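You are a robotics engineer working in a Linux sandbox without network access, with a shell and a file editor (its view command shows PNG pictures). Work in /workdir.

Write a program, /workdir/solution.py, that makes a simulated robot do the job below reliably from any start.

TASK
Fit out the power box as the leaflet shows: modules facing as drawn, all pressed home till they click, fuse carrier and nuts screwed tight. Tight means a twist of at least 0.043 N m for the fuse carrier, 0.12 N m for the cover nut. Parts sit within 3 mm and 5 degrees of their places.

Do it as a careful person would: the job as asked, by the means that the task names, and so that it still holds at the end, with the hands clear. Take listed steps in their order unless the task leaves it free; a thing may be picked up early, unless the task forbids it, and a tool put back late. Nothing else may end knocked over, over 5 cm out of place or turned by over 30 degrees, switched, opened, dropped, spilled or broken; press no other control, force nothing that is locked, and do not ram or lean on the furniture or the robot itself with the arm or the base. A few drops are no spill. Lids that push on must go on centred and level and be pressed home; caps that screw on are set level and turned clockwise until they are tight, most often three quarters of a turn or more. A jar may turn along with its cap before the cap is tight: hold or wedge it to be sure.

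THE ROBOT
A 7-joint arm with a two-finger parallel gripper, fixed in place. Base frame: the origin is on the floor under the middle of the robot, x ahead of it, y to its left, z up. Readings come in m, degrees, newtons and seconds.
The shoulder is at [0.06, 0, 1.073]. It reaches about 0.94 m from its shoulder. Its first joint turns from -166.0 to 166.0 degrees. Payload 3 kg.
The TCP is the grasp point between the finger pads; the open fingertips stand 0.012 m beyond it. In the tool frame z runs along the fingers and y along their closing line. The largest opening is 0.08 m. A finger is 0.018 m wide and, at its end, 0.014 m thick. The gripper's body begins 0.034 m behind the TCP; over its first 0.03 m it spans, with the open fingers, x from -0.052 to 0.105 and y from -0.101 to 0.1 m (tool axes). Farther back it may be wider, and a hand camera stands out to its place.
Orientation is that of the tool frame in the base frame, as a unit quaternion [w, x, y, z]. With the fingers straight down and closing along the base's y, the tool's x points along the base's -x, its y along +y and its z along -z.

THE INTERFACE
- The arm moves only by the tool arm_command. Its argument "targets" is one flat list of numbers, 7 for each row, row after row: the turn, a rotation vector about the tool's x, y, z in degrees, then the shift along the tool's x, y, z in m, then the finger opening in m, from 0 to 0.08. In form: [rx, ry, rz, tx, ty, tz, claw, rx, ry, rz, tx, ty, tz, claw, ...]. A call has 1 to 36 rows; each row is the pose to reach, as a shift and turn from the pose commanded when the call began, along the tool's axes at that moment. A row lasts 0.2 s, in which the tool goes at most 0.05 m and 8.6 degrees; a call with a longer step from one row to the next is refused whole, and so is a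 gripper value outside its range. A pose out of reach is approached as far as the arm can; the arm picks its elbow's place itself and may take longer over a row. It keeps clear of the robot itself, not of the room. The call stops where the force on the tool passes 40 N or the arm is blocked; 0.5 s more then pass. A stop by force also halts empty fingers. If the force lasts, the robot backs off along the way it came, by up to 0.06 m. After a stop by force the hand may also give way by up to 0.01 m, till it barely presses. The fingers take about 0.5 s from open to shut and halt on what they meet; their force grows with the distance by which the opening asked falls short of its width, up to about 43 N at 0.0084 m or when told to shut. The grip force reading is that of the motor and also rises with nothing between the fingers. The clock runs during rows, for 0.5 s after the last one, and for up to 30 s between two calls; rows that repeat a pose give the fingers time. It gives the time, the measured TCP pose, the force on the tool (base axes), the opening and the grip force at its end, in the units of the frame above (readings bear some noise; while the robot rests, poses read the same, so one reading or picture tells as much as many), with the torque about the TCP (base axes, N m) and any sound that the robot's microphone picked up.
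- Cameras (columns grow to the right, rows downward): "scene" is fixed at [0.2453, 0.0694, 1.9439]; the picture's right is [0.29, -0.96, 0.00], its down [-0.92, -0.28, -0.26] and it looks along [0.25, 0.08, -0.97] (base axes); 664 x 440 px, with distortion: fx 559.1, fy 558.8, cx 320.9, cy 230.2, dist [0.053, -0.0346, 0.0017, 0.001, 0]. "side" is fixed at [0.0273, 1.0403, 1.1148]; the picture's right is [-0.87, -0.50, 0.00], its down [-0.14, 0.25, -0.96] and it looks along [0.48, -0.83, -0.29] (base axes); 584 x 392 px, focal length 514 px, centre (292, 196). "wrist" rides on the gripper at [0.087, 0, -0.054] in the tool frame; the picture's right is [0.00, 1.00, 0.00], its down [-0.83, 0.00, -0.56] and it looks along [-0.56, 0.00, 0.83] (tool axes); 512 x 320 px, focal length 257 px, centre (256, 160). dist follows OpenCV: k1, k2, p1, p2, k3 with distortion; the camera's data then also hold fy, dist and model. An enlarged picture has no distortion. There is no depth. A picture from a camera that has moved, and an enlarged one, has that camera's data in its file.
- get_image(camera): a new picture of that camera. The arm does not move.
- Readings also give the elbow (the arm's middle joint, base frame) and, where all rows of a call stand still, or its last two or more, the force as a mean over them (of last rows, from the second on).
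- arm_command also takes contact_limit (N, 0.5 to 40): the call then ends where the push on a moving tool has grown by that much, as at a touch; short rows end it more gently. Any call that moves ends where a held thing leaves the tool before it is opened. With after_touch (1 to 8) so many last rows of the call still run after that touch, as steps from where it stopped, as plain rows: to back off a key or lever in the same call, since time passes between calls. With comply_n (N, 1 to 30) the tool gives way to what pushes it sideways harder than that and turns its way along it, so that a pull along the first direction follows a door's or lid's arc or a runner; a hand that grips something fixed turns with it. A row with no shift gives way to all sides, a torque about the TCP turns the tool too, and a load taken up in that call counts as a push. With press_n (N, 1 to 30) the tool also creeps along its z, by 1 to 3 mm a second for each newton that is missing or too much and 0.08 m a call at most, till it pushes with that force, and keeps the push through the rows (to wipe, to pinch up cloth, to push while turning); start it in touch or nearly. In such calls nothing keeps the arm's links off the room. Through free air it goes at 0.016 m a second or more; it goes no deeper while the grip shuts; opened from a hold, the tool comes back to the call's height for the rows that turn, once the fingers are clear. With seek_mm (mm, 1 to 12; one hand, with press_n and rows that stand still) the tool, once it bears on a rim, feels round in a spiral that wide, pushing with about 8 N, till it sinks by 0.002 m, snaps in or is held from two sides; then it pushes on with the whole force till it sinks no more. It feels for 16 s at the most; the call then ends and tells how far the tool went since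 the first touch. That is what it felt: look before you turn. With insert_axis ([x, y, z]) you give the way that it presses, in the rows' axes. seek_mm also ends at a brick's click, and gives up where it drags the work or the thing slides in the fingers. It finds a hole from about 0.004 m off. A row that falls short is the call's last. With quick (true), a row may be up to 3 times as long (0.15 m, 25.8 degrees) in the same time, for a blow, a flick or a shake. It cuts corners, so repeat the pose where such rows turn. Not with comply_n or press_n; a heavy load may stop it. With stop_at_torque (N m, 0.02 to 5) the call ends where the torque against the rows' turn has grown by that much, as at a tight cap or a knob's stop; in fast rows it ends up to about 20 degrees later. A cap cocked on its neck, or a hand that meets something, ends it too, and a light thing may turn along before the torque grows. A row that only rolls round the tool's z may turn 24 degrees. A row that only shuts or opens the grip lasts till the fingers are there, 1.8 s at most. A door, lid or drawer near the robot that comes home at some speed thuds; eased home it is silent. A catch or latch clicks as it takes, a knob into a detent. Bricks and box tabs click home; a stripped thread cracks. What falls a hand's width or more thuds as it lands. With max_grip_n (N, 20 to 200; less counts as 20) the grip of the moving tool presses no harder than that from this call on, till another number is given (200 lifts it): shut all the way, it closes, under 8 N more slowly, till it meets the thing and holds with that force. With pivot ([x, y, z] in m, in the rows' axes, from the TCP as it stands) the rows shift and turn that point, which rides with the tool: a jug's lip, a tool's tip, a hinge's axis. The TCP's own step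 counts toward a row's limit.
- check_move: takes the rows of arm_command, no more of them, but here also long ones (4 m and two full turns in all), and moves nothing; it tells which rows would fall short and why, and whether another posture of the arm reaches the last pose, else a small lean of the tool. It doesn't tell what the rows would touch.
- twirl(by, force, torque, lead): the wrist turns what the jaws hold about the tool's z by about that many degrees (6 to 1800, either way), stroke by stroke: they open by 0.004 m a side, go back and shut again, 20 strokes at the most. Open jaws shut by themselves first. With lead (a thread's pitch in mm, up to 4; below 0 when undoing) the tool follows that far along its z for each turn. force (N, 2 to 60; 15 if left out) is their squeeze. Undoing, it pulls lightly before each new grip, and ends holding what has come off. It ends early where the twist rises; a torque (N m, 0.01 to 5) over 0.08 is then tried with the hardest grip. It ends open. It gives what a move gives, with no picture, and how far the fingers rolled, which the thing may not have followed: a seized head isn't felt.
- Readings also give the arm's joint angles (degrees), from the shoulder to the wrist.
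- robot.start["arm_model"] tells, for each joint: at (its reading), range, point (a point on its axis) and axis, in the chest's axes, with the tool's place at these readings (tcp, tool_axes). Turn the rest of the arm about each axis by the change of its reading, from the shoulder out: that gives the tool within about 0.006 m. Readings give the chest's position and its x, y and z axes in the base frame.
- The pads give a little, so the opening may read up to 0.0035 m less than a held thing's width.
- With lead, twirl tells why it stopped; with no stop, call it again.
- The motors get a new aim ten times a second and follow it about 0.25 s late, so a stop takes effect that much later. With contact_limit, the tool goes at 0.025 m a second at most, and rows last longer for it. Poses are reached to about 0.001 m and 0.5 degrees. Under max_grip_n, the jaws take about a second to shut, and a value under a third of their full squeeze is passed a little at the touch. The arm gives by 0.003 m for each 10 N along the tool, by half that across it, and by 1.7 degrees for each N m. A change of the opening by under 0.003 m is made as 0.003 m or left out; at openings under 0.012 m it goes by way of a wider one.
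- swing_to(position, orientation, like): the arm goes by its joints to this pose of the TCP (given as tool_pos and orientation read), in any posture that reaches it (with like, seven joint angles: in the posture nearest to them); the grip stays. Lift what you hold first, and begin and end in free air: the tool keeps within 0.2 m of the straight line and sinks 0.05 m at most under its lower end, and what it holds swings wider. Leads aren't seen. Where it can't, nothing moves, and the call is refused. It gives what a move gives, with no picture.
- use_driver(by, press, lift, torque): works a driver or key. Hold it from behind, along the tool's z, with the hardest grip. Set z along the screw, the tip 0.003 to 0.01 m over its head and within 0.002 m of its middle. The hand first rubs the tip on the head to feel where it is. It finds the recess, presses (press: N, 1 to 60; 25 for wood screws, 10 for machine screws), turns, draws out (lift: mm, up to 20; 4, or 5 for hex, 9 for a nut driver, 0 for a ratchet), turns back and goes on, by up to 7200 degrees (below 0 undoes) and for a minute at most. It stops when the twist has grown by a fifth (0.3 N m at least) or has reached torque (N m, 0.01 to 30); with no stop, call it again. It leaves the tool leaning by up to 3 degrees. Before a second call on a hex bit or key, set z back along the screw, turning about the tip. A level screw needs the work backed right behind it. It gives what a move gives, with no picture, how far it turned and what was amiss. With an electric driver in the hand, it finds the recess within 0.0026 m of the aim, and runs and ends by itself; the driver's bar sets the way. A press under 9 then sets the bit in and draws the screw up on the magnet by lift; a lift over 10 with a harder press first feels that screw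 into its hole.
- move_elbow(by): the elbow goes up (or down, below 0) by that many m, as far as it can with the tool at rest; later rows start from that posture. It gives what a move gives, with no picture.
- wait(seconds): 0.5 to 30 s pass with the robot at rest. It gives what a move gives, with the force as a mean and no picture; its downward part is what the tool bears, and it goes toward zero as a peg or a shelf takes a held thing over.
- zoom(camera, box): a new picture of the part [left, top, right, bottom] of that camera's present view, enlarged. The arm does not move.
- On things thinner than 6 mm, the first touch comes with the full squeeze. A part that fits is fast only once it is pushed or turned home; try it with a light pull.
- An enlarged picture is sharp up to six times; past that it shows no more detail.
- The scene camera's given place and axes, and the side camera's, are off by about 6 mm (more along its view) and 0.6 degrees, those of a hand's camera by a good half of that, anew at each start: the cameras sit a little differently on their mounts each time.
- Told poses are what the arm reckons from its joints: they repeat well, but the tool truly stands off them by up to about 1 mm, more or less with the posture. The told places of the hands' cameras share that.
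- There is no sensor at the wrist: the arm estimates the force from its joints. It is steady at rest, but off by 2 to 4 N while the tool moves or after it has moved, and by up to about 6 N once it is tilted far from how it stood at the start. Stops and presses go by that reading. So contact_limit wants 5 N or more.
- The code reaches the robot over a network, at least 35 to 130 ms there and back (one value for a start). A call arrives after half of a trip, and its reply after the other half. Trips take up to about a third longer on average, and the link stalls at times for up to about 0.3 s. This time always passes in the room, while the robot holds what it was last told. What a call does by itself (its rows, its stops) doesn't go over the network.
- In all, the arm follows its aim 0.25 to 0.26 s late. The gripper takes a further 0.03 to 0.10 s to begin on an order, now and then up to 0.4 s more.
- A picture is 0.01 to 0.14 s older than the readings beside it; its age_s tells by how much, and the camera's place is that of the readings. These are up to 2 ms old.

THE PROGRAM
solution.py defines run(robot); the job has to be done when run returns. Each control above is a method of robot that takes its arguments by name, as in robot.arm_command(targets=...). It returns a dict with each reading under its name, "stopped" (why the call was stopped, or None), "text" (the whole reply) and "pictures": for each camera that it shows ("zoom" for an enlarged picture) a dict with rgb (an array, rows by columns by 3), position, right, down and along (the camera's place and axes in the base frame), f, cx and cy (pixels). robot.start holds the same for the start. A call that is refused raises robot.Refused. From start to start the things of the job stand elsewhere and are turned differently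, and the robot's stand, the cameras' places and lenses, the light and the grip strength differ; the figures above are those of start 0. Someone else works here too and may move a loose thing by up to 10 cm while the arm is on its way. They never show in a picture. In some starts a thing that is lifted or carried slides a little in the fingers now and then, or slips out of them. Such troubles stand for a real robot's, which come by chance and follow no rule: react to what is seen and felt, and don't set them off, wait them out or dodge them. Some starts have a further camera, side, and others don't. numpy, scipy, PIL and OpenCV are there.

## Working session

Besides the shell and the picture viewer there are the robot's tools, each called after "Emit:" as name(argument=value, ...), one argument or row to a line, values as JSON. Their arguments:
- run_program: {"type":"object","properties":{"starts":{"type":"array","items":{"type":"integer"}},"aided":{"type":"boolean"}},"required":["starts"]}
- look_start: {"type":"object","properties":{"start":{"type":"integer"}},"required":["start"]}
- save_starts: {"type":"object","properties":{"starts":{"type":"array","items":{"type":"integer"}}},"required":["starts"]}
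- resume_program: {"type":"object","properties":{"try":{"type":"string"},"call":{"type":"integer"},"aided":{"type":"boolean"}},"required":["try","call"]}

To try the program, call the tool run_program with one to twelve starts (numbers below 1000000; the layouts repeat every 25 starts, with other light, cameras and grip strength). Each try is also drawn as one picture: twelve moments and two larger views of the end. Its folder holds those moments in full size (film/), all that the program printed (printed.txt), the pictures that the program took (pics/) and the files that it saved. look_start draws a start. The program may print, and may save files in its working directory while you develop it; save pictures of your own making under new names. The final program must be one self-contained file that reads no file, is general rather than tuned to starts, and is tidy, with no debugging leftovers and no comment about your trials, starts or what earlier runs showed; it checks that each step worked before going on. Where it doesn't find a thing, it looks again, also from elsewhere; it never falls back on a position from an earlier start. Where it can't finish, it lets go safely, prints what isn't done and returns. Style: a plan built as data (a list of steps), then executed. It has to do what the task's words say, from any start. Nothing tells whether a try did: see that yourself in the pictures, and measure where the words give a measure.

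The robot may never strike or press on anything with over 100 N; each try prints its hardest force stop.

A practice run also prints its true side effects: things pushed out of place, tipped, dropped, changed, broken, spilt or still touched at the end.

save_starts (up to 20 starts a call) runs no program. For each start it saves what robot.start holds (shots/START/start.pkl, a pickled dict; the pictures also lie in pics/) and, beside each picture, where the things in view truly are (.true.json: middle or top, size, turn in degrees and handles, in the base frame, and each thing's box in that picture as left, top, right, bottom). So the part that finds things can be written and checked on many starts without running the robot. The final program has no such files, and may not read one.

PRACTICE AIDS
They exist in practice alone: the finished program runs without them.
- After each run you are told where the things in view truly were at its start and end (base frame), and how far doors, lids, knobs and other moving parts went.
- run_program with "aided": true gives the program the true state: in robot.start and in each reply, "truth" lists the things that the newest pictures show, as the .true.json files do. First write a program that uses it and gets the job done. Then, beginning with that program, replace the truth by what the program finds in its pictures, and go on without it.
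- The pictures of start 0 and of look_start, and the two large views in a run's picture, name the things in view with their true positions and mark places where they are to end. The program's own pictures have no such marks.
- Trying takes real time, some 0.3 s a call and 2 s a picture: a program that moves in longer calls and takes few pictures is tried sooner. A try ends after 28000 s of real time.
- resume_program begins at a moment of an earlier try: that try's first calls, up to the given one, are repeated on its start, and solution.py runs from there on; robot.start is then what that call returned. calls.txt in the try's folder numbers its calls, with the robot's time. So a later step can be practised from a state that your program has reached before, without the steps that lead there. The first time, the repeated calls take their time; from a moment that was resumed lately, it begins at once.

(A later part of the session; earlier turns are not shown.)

```bash
cd /workdir && cat parts/h_handling.py parts/i_fitting.py
```

```text
# ---------------------------------------------------------------- taking and setting down

HOVER = 0.09
GRIP_HEIGHTS = {**dict.fromkeys(NARROW + SQUARE, .0135), "carrier": .015, "lens": .0145, "knob": .015, "nut": .0175, "cover": .0255}


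@dataclass
class Grasp:
    """A way to take a part: the tool's pose, what the jaws will span, and the posture over it."""
    tool: np.ndarray
    width: float
    opening: float
    above: np.ndarray
    cost: float


def pitch_of(tool):
    """By how much the tool leans about its closing line; above 0 the camera's side is the high one."""
    return np.degrees(np.arctan2(tool[2, 0], -tool[2, 2]))


def span_along(thing, axis):
    """Where along an axis the gripped piece of a thing begins and ends."""
    pieces = thing.solids[-1:] if thing.kind == "cover" else thing.solids
    ends = [apply(thing.pose, piece.points) @ axis + side * piece.rounding for piece in pieces for side in (-1, 1)]
    return np.concatenate(ends).min(), np.concatenate(ends).max()


def upright_grips(kind):
    """The tool's poses, from a part, in which it is mounted."""
    return up(GRIP_HEIGHTS[kind]) @ Rz(np.arange(0, 360, 15 if kind in ROUND else 180)) @ DOWN


def shortfall(kind, in_hand):
    """How far over its seat a part that is held so has to stay, for the fingertips to go no lower than is right."""
    return max(GRIP_HEIGHTS[kind] - 0.013 - min(finger.corners[:, 2].min() for finger in fingers(inv(in_hand), 0.03)), 0)


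def leaning_grips(part, floor):
    """Tool poses with the jaws level on two opposite sides of a part, at various leans, clear of the floor under it."""
    centre = apply(part.pose, [0, 0, {"cover": .021, "carrier": .008}.get(part.kind, .007)])
    lines = [(part.pose[:3, 1], centre)]
    if part.kind != "cover":
        lines += [(part.pose[:3, 0], centre), (part.pose[:3, 2], part.middle)]
    if part.kind in ROUND and not 25 < part.tilt < 155:
        lines += [((part.pose @ Rz(yaw))[:3, 0], centre) for yaw in (30, 60, 120, 150)]
    for axis, point in lines:
        if abs(axis[2]) < 0.35:
            for side in (-90, 90):
                for pitch in (0, 15, -15, 25, -25, 35, -35, 45, 52, 60):
                    tool = shift(point) @ Rz(heading(axis) + side) @ DOWN @ Ry(pitch) @ up(-0.003)
                    lowest = fingers(tool, 0)[0].corners[:, 2].min()
                    yield up(max(floor + 0.0025 - lowest, 0)) @ tool


class Handler(Bench):
    """Picks parts up, and turns them over on the table until they can be taken the way that they are mounted."""

    def approach(self, tool, opening, part=None):
        """The posture over a tool pose from which the hand comes straight down to it, and its cost; None if it can't."""
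        joints = posture(tool)
        above = None if joints is None else posture(up(HOVER) @ tool, joints)
        if above is None or abs(above - joints).max() > 45:
            return None
        obstacles = self.obstacles(part)
        hand = gaps(np.concatenate([arm_blocks(joints), arm_blocks(above)]), obstacles).min()
        tips = gaps(blocks_of(fingers(tool, opening)), obstacles[1:]).min()
        if min(hand, tips) > 0.0005:
            return above, (strain(joints) + strain(above)) / 2 + 0.01 / (hand + 0.005) + 0.004 / (tips + 0.003) + 2 * (1 + tool[2, 2]) ** 2
        return None

    def grasp(self, part, tool):
        """The Grasp for a tool pose, centred between the part's sides; None if there is no room for it."""
        closing = tool[:3, 1]
        low, high = span_along(part, closing)
        tool = shift(closing * ((low + high) / 2 - tool[:3, 3] @ closing)) @ tool
        for slack, cost in ((0.014, 0), (0.007, 1)):
            if way := self.approach(tool, high - low + slack, part):
                turning = apart(self.arm.pose, tool)[1]
                return Grasp(tool, high - low, high - low + slack, way[0], way[1] + cost + 0.7 * (turning > 12) + turning / 300)
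        return None

    def grasps(self, part, tools):
        return sorted(filter(None, (self.grasp(part, tool) for tool in tools)), key=lambda grasp: grasp.cost)

    def delivery(self, kind, in_hand, width, place):
        """For a part that is held so: its pose at its place, the posture over it and the cost; None if there is none."""
        turns = range(0, 360, 15) if kind in ROUND else (0,) if kind in ("socket", "dimmer", "switch", "main switch", "data") else (0, 180)
        short = up(shortfall(kind, in_hand))
        ways = [(place @ Rz(yaw), self.approach(short @ place @ Rz(yaw) @ inv(in_hand), width + 0.008)) for yaw in turns]
        return min(((pose, *way) for pose, way in ways if way), key=lambda option: option[2], default=None)

    def final_grasp(self, part, place):
        """The best Grasp with which a part can go straight to its place; None if there is none."""
        tools = shift(part.pose[:3, 3]) @ Rz(heading(part.pose[:, 0])) @ upright_grips(part.kind) if part.tilt < 12 else []
        if part.kind == "carrier" and part.tilt < 135:
            tools = leaning_grips(part, part.corners[:, 2].min())
        options = []
        for grasp in self.grasps(part, tools):
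            if len(options) < 6 and (way := self.delivery(part.kind, inv(grasp.tool) @ part.pose, grasp.width, place)):
                options.append((grasp.cost + way[2], grasp))
        return min(options, key=lambda option: option[0], default=(0, None))[1]

    def open_spots(self, part):
        """Some places on the table, well within reach, with much room round them and not far from the part."""
        spots = apply(self.box, [[x, y, -BOX_HEIGHT] for x in np.arange(-.5, .51, .025) for y in np.arange(-.175, .3, .025)])
        room = gaps(shift(spots) @ block((-1, -1, 1), (1, 1, 60)), blocks_of(self.others(part))).min(1) - part.radius
        reach = norm((spots - SHOULDER)[:, :2], axis=1)
        way = norm(spots - part.middle, axis=1) + norm(spots - self.box[:3, 3], axis=1)
        cost = 0.04 / np.clip(room, 1e-4, 0.09) + 8 * np.maximum(abs(reach - 0.5) - 0.1, 0) + way
        chosen = []
        for i in np.argsort(cost):
            if room[i] > 0.01 and len(chosen) < 5 and all(norm(spots[i] - spot) > 0.06 for spot in chosen):
                chosen.append(spots[i])
        return chosen

    def regrasp(self, part):
        """A Grasp, and a pose on the open table to set the part down in: as nearly upright as one move can make it."""
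        grasps, spots = self.grasps(part, leaning_grips(part, part.corners[:, 2].min())), self.open_spots(part)
        rests = [np.eye(4)] if part.kind != "carrier" else []
        if part.kind != "cover":
            rests += [*Ry([90, -90] if part.kind in ROUND else [81, -81]), *([] if part.kind in ROUND else Rx([75, -75]))]
        for rest in [*rests, part.pose]:
            options = []
            for grasp in grasps:
                in_hand = inv(grasp.tool) @ part.pose
                tool = resting(part.kind, rest) @ inv(in_hand)
                if abs(tool[2, 1]) < 0.3 and -40 < pitch_of(tool) < 62 and len(options) < 60:
                    for rank, spot in enumerate(spots):
                        for yaw in heading(spot - SHOULDER) - heading(tool[:, 1]) + 90 + np.arange(-120, 151, 30):
                            pose = shift(spot) @ Rz(yaw) @ resting(part.kind, rest)
                            if way := self.approach(pose @ inv(in_hand), grasp.width + 0.014, part):
                                turning = abs(way[0] - grasp.above).max()
                                options.append((grasp.cost + way[1] + 0.2 * rank + turning / 150, grasp, pose))
            if options:
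                return min(options, key=lambda option: option[0])[1:]
        raise Trouble(f"there is no way to take the {part.kind}")

    def pick(self, part, grasp):
        """From over the part: comes down on it, grips it and lifts it."""
        self.arm.opening = grasp.opening
        self.arm.glide(up(0.04) @ grasp.tool)
        self.arm.move(grasp.tool, step=0.004, contact_limit=8)
        if apart(self.arm.pose, grasp.tool)[0] > 0.005:
            raise Trouble(f"the hand met something on its way down to the {part.kind}")
        self.arm.grip(0)
        if not -0.006 < self.arm.width - grasp.width < 0.003:
            raise Trouble(f"the jaws missed the {part.kind}")
        self.things.remove(part)
        self.held = Thing(part.kind, inv(self.arm.pose) @ part.pose)
        self.held.pose[1, 3] = (inv(grasp.tool) @ part.pose)[1, 3]
        self.level = Ry(-pitch_of(grasp.tool))
        self.arm.glide(up(HOVER) @ self.arm.pose, step=0.02)

    def look_in_hand(self, view):
        """Measures how the part sits between the jaws; it may have slid along the pads or turned on them."""
        tool, held, screens = self.arm.pose, self.held, fingers(self.arm.pose, self.arm.width)
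        if self.arm.width < 0.006:
            raise Trouble(f"the {held.kind} has left the hand")
        before, scale = tool @ held.pose, view.scale(apply(tool, held.middle))

        def fitted(guess, rise):
            return refine(held.solids, guess, view, (.002, .001, rise, .015, .08, .015), [2 * scale, 1.2 * scale, 2.5, 2], screens, tool @ self.level)[0]

        def merit(pose):
            distance, angle = apart(before, pose)
            return edge_gain(held.solids, pose, view, screens) - 800 * distance - 0.3 * angle

        turns = shift(-tool[:3, 3]) @ tool @ Ry(np.arange(-24, 25, 4)) @ shift(-held.middle) @ held.pose
        spots = apply(tool, patch([0, 0, 0], 0.01, 0.001)[:, [0, 2, 1]] + held.middle)
        hits = search(held.solids, turns, spots, view, edge_maps(view.image, scale), screens)
        pose = max((fitted(guess, 0.002) for guess in [before, *[pose for _, pose in hits[:3]]]), key=merit)
        if held.kind in ROUND:      # too small to tell its distance by its size, unless it has plainly slid
            unmoved = fitted(before, 1e-5)
            if apart(before, unmoved)[0] < 0.002 and merit(unmoved) > merit(pose) - 12:
                pose = unmoved
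        held.pose = inv(tool) @ pose

    def hand_view(self):
        picture = self.arm.picture() if self.held.kind == "cover" else self.arm.picture([256, 225], 95)
        return balance(View(picture, self.mount), self.tint)

    def ease(self, idle):
        """Takes the push off the tool; idle is the force that was read in free air."""
        for _ in range(4):
            push = self.arm.force - idle
            if norm(push) < 4:
                break
            self.arm.move(shift(push * [1.2e-4, 1.2e-4, 3e-4]) @ self.arm.pose, rest=1)

    def release(self, slack):
        self.arm.grip(self.arm.width + slack)
        self.held = None

    def set_down(self, pose):
        """Sets the held part down in a pose on the table and draws back."""
        self.travel(up(HOVER) @ pose @ inv(self.held.pose))
        self.look_in_hand(self.hand_view())
        tool, part = pose @ inv(self.held.pose), Thing(self.held.kind, pose, np.inf)
        self.arm.glide(up(0.008) @ tool, rest=1)
        idle = self.arm.force
        self.arm.move(up(-0.004) @ tool, step=0.0015, contact_limit=6)
        self.ease(idle)
        self.release(0.014)
        self.things.append(part)
        self.arm.glide(up(HOVER) @ tool, step=0.02)
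        return part

    def fetch(self, kind, place):
        """Ends with a part of this kind in the hand, held so that it can go to its place."""
        part = None
        for _ in range(12):
            fresh = part is not None and part.kind == kind
            part = part if fresh else self.loose(kind)
            grasp, rest = self.final_grasp(part, place), None
            if grasp is None:
                grasp, rest = self.regrasp(part)
            distance, angle = apart(self.arm.pose, up(HOVER) @ grasp.tool)
            if distance > 0.025 or angle > 12:
                self.travel(up(HOVER) @ grasp.tool, grasp.above)
            elif fresh:
                self.pick(part, grasp)
                if rest is None:
                    return
                part = self.set_down(rest)
            part = self.observe(part)
            if part and part.tilt > 20 and {kind, part.kind} == {"fuse", "blank"}:
                part.kind = kind
        raise Trouble(f"the {kind} could not be brought into the hand")


# ---------------------------------------------------------------- fitting

@dataclass
class Step:
    """A part, its place from the box, how far over that it first meets its seat, and how it is made fast."""
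    kind: str
    place: np.ndarray
    entry: float
    finish: str
    torque: float = 0.0


class Fitter(Handler):
    """Mounts parts on the box."""

    def sight_box(self, view):
        """The box's pose as it shows in a view, by its own edges and those of the parts on it."""
        mounted = [thing for thing in self.things if thing.mounted and thing.kind in GRIP_HEIGHTS]
        solids = BOX_TOP + [solid.moved(inv(self.box) @ thing.pose) for thing in mounted for solid in thing.solids if solid.paint != "body"]
        screens = fingers(self.arm.pose, self.arm.width)
        if self.held:
            screens.append(Thing(self.held.kind, self.arm.pose @ self.held.pose))
        return refine(solids, self.box, view, (.002, .002, .002, .004, .004, .008), (5, 4, 3, 2), screens)[0]

    def align(self, seat, height):
        """Holds the part some height over its seat (from the box), as seen together; gives the tool's pose when seated."""
        for _ in range(4):
            self.look_in_hand(self.hand_view())
            tool = self.sight_box(self.view()) @ seat @ inv(self.held.pose)
            off, angle = (tool - self.arm.pose)[:3, 3] + [0, 0, height], apart(tool, self.arm.pose)[1]
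            if norm(off[:2]) < 0.0006 and angle < 1:
                break
            self.arm.glide(up(height) @ tool, rest=2)
        return tool

    def insert(self, step):
        """Brings the held part to its place and lets it in until it bears on its catch or thread."""
        way = self.delivery(step.kind, self.held.pose, self.arm.width, self.box @ step.place)
        if way is None:
            raise Trouble(f"the {step.kind} can't reach its place")
        pose, above, _ = way
        self.travel(up(HOVER) @ pose @ inv(self.held.pose), above)
        self.look_in_hand(self.hand_view())
        height = step.entry + 0.007
        self.arm.glide(up(height) @ pose @ inv(self.held.pose), rest=2)
        tool = self.align(inv(self.box) @ pose, height)
        idle = self.arm.force
        self.arm.move(up(shortfall(step.kind, self.held.pose) or -0.001) @ tool, step=0.002, contact_limit=7)
        print("  touch at %.1f" % ((self.arm.pose - tool)[2, 3] * 1000), self.arm.force - idle)
        if (self.arm.pose - tool)[2, 3] > step.entry - 0.0025:
            before = self.arm.pose
            self.arm.move(self.arm.pose, rest=4, press_n=9, seek_mm=4, insert_axis=(-self.arm.pose[2, :3]).tolist())
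            print("  sought %.1f" % ((self.arm.pose - tool)[2, 3] * 1000), change(before, self.arm.pose)[:3] * 1000, self.arm.force - idle)
        return tool, idle, pose

    def snap(self, step, tool, idle):
        for force in (15, 22, 30):
            self.arm.move(self.arm.pose, rest=6, press_n=force)
            print("  press", force, "%.1f" % ((self.arm.pose - tool)[2, 3] * 1000), self.arm.force - idle, self.arm.heard)
            if "snap" in self.arm.heard:
                return
        for _ in range(4):
            self.arm.move(up(-0.001) @ self.arm.pose, rest=1)
            print("  more", "%.1f" % ((self.arm.pose - tool)[2, 3] * 1000), self.arm.force - idle, self.arm.heard)
            if "snap" in self.arm.heard:
                return

    def regrip(self, kind, pose):
        """Lets go of the part where it is and takes it again from straight above."""
        part = Thing(kind, self.arm.pose @ self.held.pose)
        self.release(0.008)
        self.arm.glide(up(HOVER) @ self.arm.pose, step=0.02)
        grasp = self.grasps(part, up(part.pose[2, 3] - pose[2, 3]) @ pose @ upright_grips(kind))[0]
        self.things.append(part)
        self.travel(up(HOVER) @ grasp.tool, grasp.above)
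        self.things.remove(part)
        self.view(part.middle, 0.04)
        self.arm.opening = grasp.opening
        self.arm.glide(up(0.02) @ grasp.tool)
        self.hand_look()
        self.arm.move(grasp.tool, step=0.002, contact_limit=8)
        self.arm.grip(0)
        self.hand_look()

    def hand_look(self):
        self.arm.picture([256, 225], 95)

    def screw(self, step, tool, idle):
        self.arm.move(self.arm.pose, rest=4, press_n=5)
        print("  pressed", "%.1f" % ((self.arm.pose - tool)[2, 3] * 1000), self.arm.force - idle, self.arm.heard)
        for _ in range(3):
            stopped = self.arm.call("twirl", by=540, force=25, torque=step.torque * 1.3, lead=2)
            print("  twirled", "%.1f" % ((self.arm.pose - tool)[2, 3] * 1000), self.arm.force - idle, self.arm.reading["text"].replace("\n", "|").split("chest axes")[-1][50:], list(self.arm.reading)[14:])
            self.hand_look()

    def fit_part(self, step):
        self.fetch(step.kind, self.box @ step.place)
        self.arm.heard = ""
        tool, idle, pose = self.insert(step)
        if step.kind == "carrier":
            self.ease(idle)
            self.regrip(step.kind, pose)
            tool, idle = self.arm.pose, self.arm.force
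        if step.finish == "snap":
            self.snap(step, tool, idle)
        if step.finish == "screw":
            self.screw(step, tool, idle)
        self.ease(idle)
        self.release(0.008)
        self.things.append(Thing(step.kind, pose, mounted=True))
        self.wanted.remove(step.kind)
        self.arm.glide(up(HOVER) @ tool, step=0.02)
        self.view(pose[:3, 3], 0.04)


PLAN = [
    *[Step(kind, place, 0.020, "snap") for kind, place in zip(("socket", "switch", "socket", "switch", "dimmer"), BACK_ROW)],
    *[Step(kind, place, 0.020, "snap") for kind, place in
      zip(("fuse", "blank", "main switch", "lamp", "charger", "charger", "data", "data"), FRONT_ROW)],
    Step("carrier", FRONT_ROW[0] @ up(0.012), 0.022, "screw", 0.043),
    Step("lens", FRONT_ROW[3] @ up(0.012), 0.006, "snap"),
    Step("knob", BACK_ROW[4] @ up(0.012), 0.009, "snap"),
    Step("cover", np.eye(4), 0.017, "lay"),
    *[Step("nut", stud @ up(0.008), 0.009, "screw", 0.12) for stud in STUDS],
]


def run(robot):
    fitter = Fitter(Arm(robot), [step.kind for step in PLAN])
    fitter.locate_box()
    fitter.locate_leaflet()
    fitter.survey()
    for step in PLAN:
        fitter.fit_part(step)
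```

```bash
cd /workdir && cat parts/d_vision.py parts/e_recognise.py
```

```text
# ---------------------------------------------------------------- seeing

class View:
    """A picture with its camera; mount corrects the camera's told pose."""

    def __init__(self, picture, mount):
        self.rgb = picture["rgb"].astype(np.float32)
        self.focal, self.centre = picture["f"], np.array([picture["cx"], picture["cy"]]) - 0.5
        self.told = shift(picture["position"])
        self.told[:3, :3] = Rotation.from_matrix(np.c_[picture["right"], picture["down"], picture["along"]]).as_matrix()
        self.pose = self.told @ mount
        self.eye = self.pose[:3, 3]
        self.image = cv2.GaussianBlur(np.sqrt(self.rgb + 8), (0, 0), 0.8)
        red, green, blue = 2 * np.log(self.image).transpose(2, 0, 1)
        self.tints = np.dstack([(red + green + blue) / 3, green - (red + blue) / 2, (red - blue) / 2])

    def project(self, points):
        local = (points - self.eye) @ self.pose[:3, :3]
        return local[..., :2] / np.maximum(local[..., 2:], 1e-3) * self.focal + self.centre

    def rays(self, pixels):
        slope = (pixels - self.centre) / self.focal
        return np.concatenate([slope, np.ones_like(slope[..., :1])], -1) @ self.pose[:3, :3].T

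    def scale(self, point):
        """Pixels per mm at a point."""
        return self.focal / max((point - self.eye) @ self.pose[:3, 2], 0.01) / 1000

    def on_level(self, pixels, height):
        rays = self.rays(pixels)
        return self.eye + rays * (height - self.eye[2]) / np.minimum(rays[..., 2:], -1e-3)

    def inside(self, pixels, border=1):
        return ((pixels > border) & (pixels < np.array(self.rgb.shape[1::-1]) - 1 - border)).all(-1)


def sample(image, pixels):
    return cv2.remap(image, np.asarray(pixels, np.float32), None, cv2.INTER_LINEAR, borderMode=cv2.BORDER_REPLICATE)


def outline(solids, pose, view, screens=()):
    """Points on a shape's visible edges, their pixels and the edges' normals in the picture.

    screens are things that may stand in the way.
    """
    eye = apply(inv(pose), view.eye)
    points, along, owner = [], [], []
    for index, solid in enumerate(solids):
        a, b, left, right = solid.edges.transpose(1, 0, 2)
        ray = unit(eye - a)
        facing_left, facing_right = (left * ray).sum(1), (right * ray).sum(1)
        rim = (facing_left > 0) != (facing_right > 0)
        sharp = solid.flat | ((left * right).sum(1) < 0.6) & (solid.rounding == 0)
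        drawn = rim | sharp & (np.minimum(facing_left, facing_right) > 0.1)
        bulge = unit(left * abs(facing_right)[:, None] + right * abs(facing_left)[:, None]) * solid.rounding
        length = norm(view.project(apply(pose, a)) - view.project(apply(pose, b)), axis=1)
        count = np.where(drawn, np.clip(np.round(length / 5), 1, 80), 0).astype(int)
        i = np.repeat(np.arange(len(a)), count)
        share = (np.arange(len(i)) - np.repeat(np.cumsum(count) - count, count) + 0.5) / count[i]
        points.append(a[i] + share[:, None] * (b - a)[i] + bulge[i])
        along.append(unit(b - a)[i])
        owner.append(np.full(len(i), index))
    points, along, owner = np.vstack(points), np.vstack(along), np.concatenate(owner)
    pixels = view.project(apply(pose, points))
    seen = view.inside(pixels, 3)
    for index, solid in enumerate(solids):
        seen &= ~solid.hides(eye, points) | (owner == index)
    for screen in screens:
        back = inv(screen.pose)
        for solid in screen.solids:
            seen &= ~solid.hides(apply(back, view.eye), apply(back @ pose, points))
    tangent = unit(view.project(apply(pose, points + 1e-4 * along)) - pixels)
    return points[seen], pixels[seen], (tangent[:, ::-1] * [1, -1])[seen]


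def find_edges(view, pixels, normals, reach):
    """The nearest clear colour step along each normal: its offset in pixels and how clear it is (0 to 1)."""
    steps = np.arange(-int(reach) - 2, int(reach) + 3)
    line = pixels[:, None] + normals[:, None] * steps[:, None]
    aside = (normals[:, ::-1] * [1.5, -1.5])[:, None]
    profile = sum(sample(view.image, line + k * aside) for k in (-1, 0, 1)) / 3
    slope = norm(profile[:, 2:] - profile[:, :-2], axis=2)
    before, peak, after = slope[:, :-2], slope[:, 1:-1], slope[:, 2:]
    clear = peak ** 2 / (peak ** 2 + 0.6 ** 2) * ((peak >= before) & (peak > after))
    best = (clear * np.sqrt(peak) * np.exp(-0.7 * (steps[2:-2] / reach) ** 2)).argmax(1)
    before, peak, after, clear = (v[np.arange(len(best)), best] for v in (before, peak, after, clear))
    return steps[2:-2][best] + np.clip(0.5 * (after - before) / np.maximum(2 * peak - before - after, 1e-6), -0.5, 0.5), clear


def refine(solids, pose, view, spread, reaches, screens=(), axes=np.eye(4)):
    """Fits a shape's pose to the edges in a view; also tells what share of its edges is there.

    spread says how far it may be off along and about some axes (m, radians); reaches are in pixels.
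    """
    origin, weights, total = shift(pose[:3, 3] - axes[:3, 3]) @ axes, np.asarray(spread, float) ** -2, np.zeros(6)
    local = inv(origin) @ pose
    for reach in reaches:
        points, pixels, normals = outline(solids, pose, view, screens)
        if len(points) < 12:
            return pose, 0.0
        offset, clear = find_edges(view, pixels, normals, reach)
        moved = [view.project(apply(origin @ motion(total + d) @ local, points)) for d in np.eye(6) * 1e-5]
        slopes = ((moved - pixels) * normals).sum(2) / 1e-5
        step = np.zeros(6)
        for share in (1, 0.6, 0.35, 0.25):
            trust = slopes * clear / (1 + ((offset - step @ slopes) / max(share * reach, 0.6)) ** 2) ** 2 / 4
            step = np.linalg.solve(trust @ slopes.T + np.diag(weights), trust @ offset - total * weights)
        total += step
        pose = origin @ motion(total) @ local
    return pose, float(np.mean(clear * (abs(offset - step @ slopes) < 1.5)))


def edge_maps(image, slack):
    """For each of eight directions, how clear an edge lies within some pixels of each place."""
    dy, dx = np.gradient(image, axis=(0, 1))
    xx, xy, yy = (dx * dx).sum(2), (dx * dy).sum(2), (dy * dy).sum(2)
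    size = 2 * int(np.ceil(slack)) + 1
    maps = []
    for angle in np.arange(8) * np.pi / 4:
        power = np.maximum((xx - yy) * np.cos(angle) + 2 * xy * np.sin(angle) - 0.3 * (xx + yy), 0)
        near = cv2.dilate(np.float32(power / (power + 0.06)), cv2.getStructuringElement(cv2.MORPH_ELLIPSE, (size, size)))
        maps.append(np.pad(cv2.blur(near, (size, size))[1:-1, 1:-1], 1, constant_values=0.35))
    return np.array(maps)


def search(solids, turns, spots, view, maps, screens=()):
    """Tries a shape in each of some turns at each of some spots; gives a (score, pose) for each turn, best first."""
    middle, corner = spots.mean(0), np.array(maps.shape[:0:-1])[:, None, None] - 1
    local = np.float32((spots - middle) @ view.pose[:3, :3]).T[:, :, None]
    hits = []
    for pose in shift(middle) @ turns:
        points, _, normals = outline(solids, pose, view, screens)
        skip = len(points) // 80 + 1
        seen = local + np.float32(apply(inv(view.pose) @ pose, points[::skip])).T[:, None]
        column, row = np.clip(np.int32(seen[:2] / seen[2] * view.focal + view.centre[:, None, None] + 0.5), 0, corner)
        scores = (maps[np.int32(np.round(heading(normals[::skip]) / 22.5)) % 8, row, column] - 0.4).sum(1) * skip
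        hits.append((scores.max(), shift(spots[scores.argmax()] - middle) @ pose))
    return sorted(hits, key=lambda hit: -hit[0])


def find_box(view, guess, span, yaws):
    """Searches the level plane round a guess for the pattern of the box's slots; gives the pose and the likeness."""
    cell = 0.003 if span > 0.1 else 0.001
    half = np.round(np.array([.118, .078]) / cell).astype(int)
    pattern = np.ones(2 * half[::-1] + 1, np.float32)
    for slot in SLOTS:
        cv2.fillConvexPoly(pattern, np.int32((slot.points[:, :2] / cell + half) * 16), 0, shift=4)
    nx, ny = half + int(span / cell)
    y, x = np.mgrid[-ny:ny + 1, -nx:nx + 1] * cell
    grey, found = view.image.mean(2), []
    for frame in guess @ Rz(yaws):
        flat = sample(grey, view.project(apply(frame, np.dstack([x, y, 0 * x]))))
        _, likeness, _, corner = cv2.minMaxLoc(cv2.matchTemplate(flat, pattern, cv2.TM_CCOEFF_NORMED))
        found.append((frame @ shift(*(corner + half - [nx, ny]) * cell, 0), likeness))
    return max(found, key=lambda hit: hit[1])


def calibrate(sightings, box):
    """The camera's mount and the box's pose that agree best with (told camera pose, box as seen from it) pairs."""
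    def misfit(x):
        rows = [change(box @ motion(x[6:]), told @ motion(x[:6]) @ seen) * [1, 1, 1, .25, .25, .25] for told, seen in sightings]
        return np.r_[np.ravel(rows), x[:6] * 0.03, x[9:11] * 0.3] * 1000
    fit = least_squares(misfit, np.zeros(12), loss="soft_l1", f_scale=0.5)
    return motion(fit.x[:6]), box @ motion(fit.x[6:]), abs(fit.fun).max() / 1000



# ---------------------------------------------------------------- telling things apart

PAINTS = {      # brightness against the table's and its spread; greenness and warmth against grey (all logarithms)
    "table": (-.1, .4, .10, 0), "metal": (0, .8, 0, 0), "cream": (.3, .35, 0, .08), "white": (.42, .3, 0, .03),
    "grey": (.05, .3, 0, 0), "gloss": (-.5, .4, 0, 0), "body": (-.52, .3, -.01, 0), "black": (-.85, .45, 0, 0),
    "blue": (-.25, .35, -.03, -.41), "green": (-.25, .35, .44, -.05), "red": (-.35, .35, -.45, .55),
    "yellow": (-.05, .35, .45, .68), "wood": (0, .4, .03, .26), "orange": (-.3, .4, .22, .84), "brass": (-.2, .6, .45, .75),
}
FAMILIES = [    # kinds of one outline, and the ways that it can lie, each with the range of turns that look different
    (NARROW, [(np.eye(4), 180), (Ry(81), 360), (Rx(76), 360), (Rx(180), 180)]),
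    (SQUARE, [(np.eye(4), 90), (Ry(81), 360), (Rx(180), 90)]),
    (("carrier",), [(Ry(90), 360), (Rx(180), 1)]),
    *[((kind,), [(np.eye(4), 1), (Ry(90), 360), (Rx(180), 1)]) for kind in CAPS],
]
LEVEL, LEANING = (.003, .003, .001, .01, .01, .1), (.003, .003, .002, .12, .12, .1)      # spreads of a resting thing's pose


def misfit(tints, paint, upward=1.0):
    """How unlike a paint some pixels are; the less a face is turned upward, the darker and greener it shows."""
    if paint not in PAINTS:
        return np.ones(tints.shape[:-1])
    (light, spread, *hue), shade = PAINTS[paint], np.clip(1 - upward, 0, 1)
    hue, seen = np.array(hue), tints[..., 1:] + PAINTS["table"][2:] - np.multiply.outer(shade ** 2, [0.06, -0.02])
    strength = np.clip(seen @ hue / (hue @ hue + 1e-9), 0.6, 1.3)
    off = ((seen - strength[..., None] * hue) ** 2).sum(-1) / (0.03 + 0.15 * norm(hue)) ** 2
    return np.log(spread / 0.35) + np.log1p(off + ((tints[..., 0] - light + 0.55 * shade) / spread) ** 2)


def balance(view, table):
    """Makes a view's tints relative to the table's, as bright as the table is in this view."""
    view.tints -= table
    bare = misfit(view.tints, "table") < 1.2
    if bare.mean() > 0.15:
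        view.tints[..., 0] -= np.median(view.tints[bare, 0])
    return view


def in_line(things, view, point, radius):
    """Those things that may show near a point in the view."""
    ray = unit(point - view.eye)
    return [thing for thing in things if norm(np.cross(thing.middle - view.eye, ray)) < thing.radius + 1.5 * radius]


def edge_gain(solids, pose, view, others):
    """By how many mm the edges of a shape that are there outweigh those that are missing."""
    _, pixels, normals = outline(solids, pose, view, others)
    if not len(pixels):
        return 0.0
    offset, clear = find_edges(view, pixels, normals, 2)
    return (clear * (abs(offset) < 1.5) - 0.4).sum() * 5 / view.scale(pose[:3, 3])


def likeliest(guesses, view, others):
    """Of some things in about one place, the one that best explains the colours and edges there."""
    scale, pixels = view.scale(guesses[0].middle), np.vstack([view.project(thing.corners) for thing in guesses])
    step, size = max(round(0.7 * scale), 1), np.array(view.rgb.shape[1::-1])
    low, high = np.clip([pixels.min(0), pixels.max(0) + 1], 0, size).astype(int)
    row, column = np.mgrid[low[1]:high[1]:step, low[0]:high[0]:step].reshape(2, -1)
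    tints, rays = view.tints[row, column], view.rays(np.c_[column, row])

    def painted(things, depth, cost):
        for thing in things:
            eye, local = apply(inv(thing.pose), view.eye), rays @ thing.pose[:3, :3]
            for solid in thing.solids:
                distance, normals = solid.distance(eye, local)
                i = distance < depth
                depth[i], cost[i] = distance[i], misfit(tints[i], solid.paint, normals[i] @ thing.pose[2, :3])
        return depth, cost

    depth, cost = painted(others, np.full(len(rays), 1e3), misfit(tints, "table"))
    for thing in guesses:
        colours = (cost - painted([thing], depth.copy(), cost.copy())[1]).sum() * (step / scale) ** 2
        thing.likelihood = colours + 8 * edge_gain(thing.solids, thing.pose, view, others)
    return max(guesses, key=lambda thing: thing.likelihood)


def fit(solids, pose, view, others, spread=LEVEL, reaches=(3, 2, 1.2, 0)):
    """As refine, with reaches in mm."""
    scale = view.scale(pose[:3, 3])
    return refine(solids, pose, view, spread, [max(reach * scale, 2) for reach in reaches], others)[0]


def has_hole(thing, view):
    """Whether the middle of a module's face is darker than the rest of it."""
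    middle, around = (sample(view.tints, view.project(apply(thing.pose, disc(d, 12) / 1000))[None])[0, :, 0] for d in (4, 15))
    return np.median(middle) < np.median(around) - 0.12


def identify(thing, view, others, kinds):
    """A thing with its kind and facing chosen among those that have its outline, and fitted with all its details."""
    family, facings = (NARROW, (0, 180)) if thing.kind in NARROW else (SQUARE, (0, 90, 180, 270)) if thing.kind in SQUARE else ((), (0,))
    alike = sorted({thing.kind, *[kind for kind in family if kind in kinds]})
    thing = likeliest([Thing(kind, thing.pose @ Rz(facing)) for kind in alike for facing in facings], view, others)
    thing = likeliest([thing, Thing(thing.kind, fit(thing.solids, thing.pose, view, others, reaches=(2, 1.2, 0)))], view, others)
    if thing.kind in ROUND and 25 < thing.tilt < 155:
        thing.pose = shift(thing.pose[:3, 3]) @ Rz(heading(thing.pose[:, 2])) @ Ry(thing.tilt)
    if thing.kind in ("fuse", "blank") and thing.tilt < 20:
        thing.kind = "fuse" if has_hole(thing, view) else "blank"
    return thing


def patch(middle, span, step):
    line = np.arange(-round(span / step), round(span / step) + 1) * step
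    return np.array([[x, y, 0] for x in line for y in line]) + middle


def recognise(view, spot, span, kinds, others, rests_tried=None):
    """The likeliest thing of these kinds that rests within some span of a spot."""
    others = in_line(others, view, spot, span + 0.035)
    maps, spots, found = edge_maps(view.image, 1.5 * view.scale(spot)), patch(spot, span, 0.002), []
    for family, rests in FAMILIES:
        wanted, core = [kind for kind in family if kind in kinds], SHAPES[family[0]][:2]
        if not wanted:
            continue
        poses = [fit(core, pose, view, others) for rest, turns in rests[:rests_tried] for _, pose in
                 search(core, Rz(np.arange(0, turns, 10)) @ resting(family[0], rest), spots, view, maps, others)[:2]]
        for pose in sorted(poses, key=lambda pose: -edge_gain(core, pose, view, others))[:3]:
            leaning = fit(core, pose, view, others, LEANING)
            if edge_gain(core, leaning, view, others) > edge_gain(core, pose, view, others) + 20:
                pose = leaning
            found.append(likeliest([Thing(kind, pose) for kind in wanted], view, others))
    return identify(max(found, key=lambda thing: thing.likelihood), view, others, kinds)


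def find_flat(kind, view, spots, others):
    """Searches a wide view for the cover or the rack, lying at one of some spots."""
    turns = Rz(np.arange(0, 180, 4)) @ resting(kind, np.eye(4))
    hits = search(SHAPES[kind], turns, spots, view, edge_maps(view.image, 2))[:6]
    poses = [fit(SHAPES[kind], pose, view, others, (.006, .006, .0005, .001, .001, .05), (8, 5, 0)) for _, pose in hits]
    return max((likeliest([Thing(kind, pose)], view, others) for pose in poses), key=lambda thing: thing.likelihood)


def find_leaflet(view, box, others):
    """The leaflet and the foot of its easel, by the outline that it cuts out of the table's green."""
    green = cv2.GaussianBlur(np.clip(view.tints[..., 1], -0.08, -0.02) * 40, (0, 0), 1)[..., None]
    spots = apply(box, patch([0, 0.25, -BOX_HEIGHT], 0.25, 0.005))
    turns = Rz(heading(box[:, 0]) + np.arange(-30, 31, 2)) @ Rx(60)
    _, pose = search(SHAPES["leaflet"], turns, spots, view, edge_maps(green, 2), others)[0]
    return [Thing("leaflet", pose, mounted=True), Thing("easel", pose @ Rx(-60), mounted=True)]


def silhouettes(view, things, border):
    mask = np.zeros(view.rgb.shape[:2], np.uint8)
    for thing in things:
        for solid in thing.solids:
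            cv2.fillConvexPoly(mask, cv2.convexHull(np.int32(np.round(view.project(apply(thing.pose, solid.points))))), 1)
    return cv2.dilate(mask, np.ones((2 * border + 1,) * 2, np.uint8)) > 0


def oddest_spot(view, box, things, tried):
    """The pixel where the table in a wide view shows most of what no known thing explains, and how much."""
    smooth = cv2.medianBlur(np.uint8(view.image * 15), 41) / 15
    oddness = np.clip(norm(view.image - smooth, axis=2) - 0.8, 0, 1.5) + np.clip(misfit(view.tints, "table") - 1.8, 0, 1)
    table = np.zeros(oddness.shape, np.uint8)
    cv2.fillConvexPoly(table, np.int32(view.project(apply(box, TABLE))), 1)
    oddness *= (cv2.erode(table, np.ones((7, 7), np.uint8)) > 0) & ~silhouettes(view, things, 3)
    for pixel in tried:
        cv2.circle(oddness, np.int32(pixel), 8, 0, -1)
    _, most, _, pixel = cv2.minMaxLoc(cv2.GaussianBlur(oddness, (0, 0), 3))
    return np.array(pixel, float), most
```

```bash
cd /workdir && cat dev/hooks.py dev/res.py dev/ed.py dev/lib.py dev/t5.py dev/px.py dev/mont.py; ls runs; ls runs/019_start1 | head -50; tail -50 runs/019_start1/printed.txt
```

```text
# ================================================================ development hooks
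import pickle, time, os, traceback, base64
np.set_printoptions(suppress=True, linewidth=200, precision=1)
LOG = open('log.txt', 'w'); DEV = dict(calls=0, pics=0, f=None, t0=time.time())
say = print
def print(*a):
    f = DEV['f']; say('[%d %.0fs]' % (DEV['calls'], f.arm.reading['time'] if f else 0), *a, file=LOG, flush=True)
def xyzy(T): return np.r_[np.round(T[:3,3]*1000,1), np.round(Rotation.from_matrix(T[:3,:3]).as_euler('ZYX',degrees=True),1)].tolist()
def wrap(cls, name, after=None, before=None):
    old = getattr(cls, name)
    def new(self, *a, **k):
        m = before(self, *a, **k) if before else None
        r = old(self, *a, **k)
        if after: after(self, r, m, *a, **k)
        return r
    setattr(cls, name, new)
def overlay(view, items, text, screens=()):
    im = np.uint8(view.rgb[:, :, ::-1]).copy()
    for solids, pose in items:
        for p in outline(solids, pose, view, screens)[1]: cv2.circle(im, tuple(np.round(p*16).astype(int)), 12, (255,0,255), -1, cv2.LINE_AA, 4)
    cv2.putText(im, '%d %s' % (DEV['calls'], text), (4, 20), 0, .7, (0,255,255), 2)
    cv2.imwrite('o%04d_%s.jpg' % (DEV['calls'], text.split()[0]), im)
def _call(self, r, m, control, **k):
    DEV['calls'] += 1; t = self.reading['text']; head = t[:t.find('time:')].strip().replace('\n', ' ')
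    if head or self.reading.get('heard'): print('     >', control, head[:260], '|', self.reading.get('heard') or '')
wrap(Arm, 'call', _call)
def _pic(self, r, m, *a):
    DEV['calls'] += 1; f = DEV['f']
    if KEEP: pickle.dump(dict(r, tool=self.pose, width=self.width, mount=f.mount, tint=f.tint, box=f.box, things=[(t.kind, t.pose, t.mounted) for t in f.things], held=f.held and (f.held.kind, f.held.pose)), open('p%04d.pkl' % DEV['calls'], 'wb'))
wrap(Arm, 'picture', _pic)
def _view(self, r, m, *a): DEV['view'] = r
wrap(Bench, 'view', _view)
def _note(self, r, m, thing):
    if thing.kind not in ('cover', 'rack') or r:
        print('   saw', thing.kind, round(thing.likelihood), xyzy(inv(self.box) @ thing.pose), '' if r else 'REJECTED')
        overlay(DEV['view'], [(thing.solids, thing.pose)], 'saw %s %d' % (thing.kind, thing.likelihood), self.screens(thing))
wrap(Bench, 'note', _note)
wrap(Bench, 'locate_box', lambda s, r, m: print('box', xyzy(s.box), 'mount', xyzy(s.mount)))
wrap(Bench, 'survey', lambda s, r, m, *a: print('SURVEY', a, 'missing', [k for k in set(s.wanted) if sum(t.kind == k and not t.mounted for t in s.things) < s.wanted.count(k)]))
def _hand(self, r, m, view):
    d = change(self.held.pose @ inv(m), np.eye(4)); sc = fingers(self.arm.pose, self.arm.width + .002)
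    print('   in hand', xyzy(inv(self.held.pose)), 'moved', -d[:3]*1000, -np.degrees(d[3:]), 'gain %.0f' % edge_gain(self.held.solids, self.arm.pose @ self.held.pose, view, sc))
    overlay(view, [(self.held.solids, self.arm.pose @ self.held.pose)], 'hand', sc)
wrap(Handler, 'look_in_hand', _hand, lambda s, v: s.held.pose.copy())
wrap(Handler, 'pick', lambda s, r, m, part, g: print('  picked', part.kind, 'width %.1f of %.1f' % (s.arm.width*1000, g.width*1000), 'pitch %.0f cost %.1f' % (np.degrees(np.arctan2(g.tool[2,0], -g.tool[2,2])), g.cost)))
wrap(Handler, 'set_down', lambda s, r, m, pose: print('  set down', xyzy(inv(s.box) @ pose), 'pitch %.0f' % np.degrees(np.arctan2(s.arm.pose[2,0], -s.arm.pose[2,2]))))
def _sight(self, r, m, view):
    print('   box seen', xyzy(inv(self.box) @ r))
    overlay(view, [(BOX_TOP + [s.moved(inv(self.box) @ t.pose) for t in self.things if t.mounted and t.kind in GRIP_HEIGHTS for s in t.solids], r)], 'box', fingers(self.arm.pose, self.arm.width) + ([Thing(self.held.kind, self.arm.pose @ self.held.pose)] if self.held else []))
wrap(Fitter, 'sight_box', _sight)
def _state(self, step):
    print('STEP', [i for i, s in enumerate(PLAN) if s is step][0], step.kind, 'real %.0f' % (time.time() - DEV['t0']))
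    st = {k: v for k, v in self.__dict__.items() if k not in ('arm', 'things', 'held')}
    pickle.dump((st, [dict(t.__dict__) for t in self.things], self.arm.opening, DEV['calls']), open('state%02d.pkl' % [i for i, s in enumerate(PLAN) if s is step][0], 'wb'))
wrap(Fitter, 'fit_part', before=_state)
_init = Bench.__init__
def _newinit(self, *a): _init(self, *a); DEV['f'] = self
Bench.__init__ = _newinit
def restore(robot, blob):
    st, things, opening, DEV['calls'] = pickle.loads(base64.b64decode(blob))
    f = Fitter(Arm(robot), []); f.__dict__.update(st); f.things = [Thing(**t) for t in things]; f.arm.opening = opening
    return f
_hh = has_hole
def has_hole(thing, view):
    m, a = (sample(view.tints, view.project(apply(thing.pose, disc(d, 12) / 1000))[None])[0, :, 0] for d in (4, 15))
    print('    hole contrast %.2f' % (np.median(m) - np.median(a))); return _hh(thing, view)
_sw = Arm.swing
def _swing(self, joints):
    a, t = self.joints, self.reading['time']
    try: _sw(self, joints)
    except Trouble as e: print('     SWING FAILED', a, joints, e); raise
    if abs(self.joints - joints).max() > 6 or self.reading['time'] - t > 2.5 + abs(a - joints).max() / 35: print('     odd swing', a, joints, self.joints, '%.1f' % (self.reading['time'] - t))
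Arm.swing = _swing
real_run = run
def run(robot):
    try: (dev_run if 'dev_run' in globals() else real_run)(robot)
    except Exception: print(traceback.format_exc()); say('CRASH', traceback.format_exc()[-300:])
    print('END real %.0f' % (time.time() - DEV['t0']))
KEEP = True
import sys, base64, pickle
run, k = sys.argv[1], int(sys.argv[2]); body = sys.argv[3] if len(sys.argv) > 3 else f'    for step in PLAN[{k}:]: f.fit_part(step)'
raw = open(f'/workdir/runs/{run}/state{k:02d}.pkl', 'rb').read()
open('/workdir/dev/_resume.py', 'w').write(f'def dev_run(robot):\n    f = restore(robot, {base64.b64encode(raw)!r})\n{body}\n')
print('call', pickle.loads(raw)[3])
def sub(f,*pairs):
    f='/workdir/'+(f if '/' in f else 'parts/'+[x for x in __import__('os').listdir('/workdir/parts') if x.startswith(f)][0])
    s=open(f).read()
    for a,b in zip(pairs[::2],pairs[1::2]):
        assert a in s,(f,a)
        s=s.replace(a,b)
    open(f,'w').write(s)
def between(f,a,b,new):
    f='/workdir/'+(f if '/' in f else 'parts/'+[x for x in __import__('os').listdir('/workdir/parts') if x.startswith(f)][0])
    s=open(f).read(); i=s.index(a); j=s.index(b,i+1) if b else len(s)
    open(f,'w').write(s[:i]+new+s[j:])
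import glob, json, pickle, sys, time, os
for f in sorted(glob.glob('/workdir/parts/*.py')): exec(compile(open(f).read(), f, 'exec'))
sys.path.insert(0,'/workdir/dev')
from mont import mont
np.set_printoptions(suppress=True, linewidth=200, precision=3)
def load(f): return pickle.load(open(f,'rb'))
def draw(view, items, scale=1, screens=(), text=''):
    im = cv2.resize(np.uint8(view.rgb[:,:,::-1]), None, fx=scale, fy=scale, interpolation=cv2.INTER_CUBIC)
    for solids, pose in items:
        px = outline(solids, pose, view, screens)[1]
        for p in (px+0.5)*scale-0.5: cv2.circle(im, tuple(np.round(p*16).astype(int)), 16, (255,0,255), -1, cv2.LINE_AA, 4)
    cv2.putText(im,text,(4,24),0,.9,(0,255,255),2)
    return im
def xyzy(T): return np.r_[np.round(T[:3,3]*1000,1), np.round(Rotation.from_matrix(T[:3,:3]).as_euler('ZYX',degrees=True),1)].tolist()
def short(n): return {'cover plate':'cover','dimmer knob':'knob','lamp lens':'lens'}.get(n,n.replace(' module',''))
exec(open('/workdir/dev/lib.py').read())
class FakeArm:
    def __init__(s): s.pose=shift(.4,0,1)@DOWN; s.width=.08; s.joints=posture(s.pose)
def state(run,k):
    st,things,op,calls=load(f'/workdir/runs/{run}/state{k:02d}.pkl'); f=Fitter(FakeArm(),[]); f.__dict__.update(st); f.things=[Thing(**t) for t in things]; return f
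def pitch(T): return round(np.degrees(np.arctan2(T[2,0],-T[2,2])))
if __name__=='__main__':
    f=state('017_start1',13); p=f.loose('carrier'); p.pose=shift(p.pose[:3,3])@Rz(heading(p.pose[:,2]))@Ry(p.tilt)
    t=time.time(); g,r=f.regrasp(p); print(g.width,g.opening,pitch(g.tool),g.cost,xyzy(inv(f.box)@r),time.time()-t)
    p.pose=r; t=time.time(); g=f.final_grasp(p,f.box@PLAN[13].place); print(g.width,pitch(g.tool),g.cost,time.time()-t)
import sys,pickle,cv2
for n in sys.argv[1:]: cv2.imwrite(f'x{n}.jpg',pickle.load(open(f'p{int(n):04d}.pkl','rb'))['rgb'][:,:,::-1])
import sys, cv2, numpy as np
def mont(files, out, cols=3, w=640):
    ims=[]
    for f in files:
        im = cv2.imread(f) if isinstance(f,str) else f
        im = cv2.resize(im,(w,int(round(im.shape[0]*w/im.shape[1]))),interpolation=cv2.INTER_CUBIC if w>im.shape[1] else cv2.INTER_AREA)
        if isinstance(f,str): cv2.putText(im,f.split('/')[-1][:-4],(4,16),0,0.55,(0,255,255),1,cv2.LINE_AA)
        ims.append(im)
    h=max(i.shape[0] for i in ims)
    ims=[np.pad(i,((0,h-i.shape[0]),(0,0),(0,0))) for i in ims]
    while len(ims)%cols: ims.append(ims[0]*0)
    cv2.imwrite(out,np.vstack([np.hstack(ims[i:i+cols]) for i in range(0,len(ims),cols)]))
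if __name__=='__main__':
    mont(sys.argv[3:], '/workdir/v/a.png', int(sys.argv[1]), int(sys.argv[2]))
003_start0
004_start0
005_start0
006_start0
007_start0
008_start0
009_start0
010_start0
010_start1
010_start2
010_start3
010_start4
010_start5
011_start1
011_start10
011_start16
011_start18
011_start21
011_start22
011_start7
011_start9
012_start0
013_start22
014_start1
014_start22
015_start1
016_start1
017_start1
018_start1
019_start1
calls.txt
film
film.png
log.txt
o0563_saw.jpg
o0569_hand.jpg
o0574_saw.jpg
o0576_saw.jpg
o0583_hand.jpg
o0585_hand.jpg
o0586_box.jpg
o0588_hand.jpg
o0589_box.jpg
o0591_hand.jpg
o0592_box.jpg
o0594_hand.jpg
o0595_box.jpg
o0619_saw.jpg
o0625_hand.jpg
o0627_hand.jpg
o0628_box.jpg
o0630_hand.jpg
o0631_box.jpg
o0642_saw.jpg
o0648_hand.jpg
o0650_hand.jpg
o0651_box.jpg
o0653_hand.jpg
o0654_box.jpg
o0666_saw.jpg
o0672_hand.jpg
o0674_hand.jpg
o0675_box.jpg
o0677_hand.jpg
o0678_box.jpg
o0680_hand.jpg
o0681_box.jpg
o0688_saw.jpg
o0695_hand.jpg
o0697_hand.jpg
o0698_box.jpg
o0700_hand.jpg
o0701_box.jpg
o0714_saw.jpg
o0720_hand.jpg
o0722_hand.jpg
o0723_box.jpg
o0725_hand.jpg
o0726_box.jpg
p0563.pkl
```

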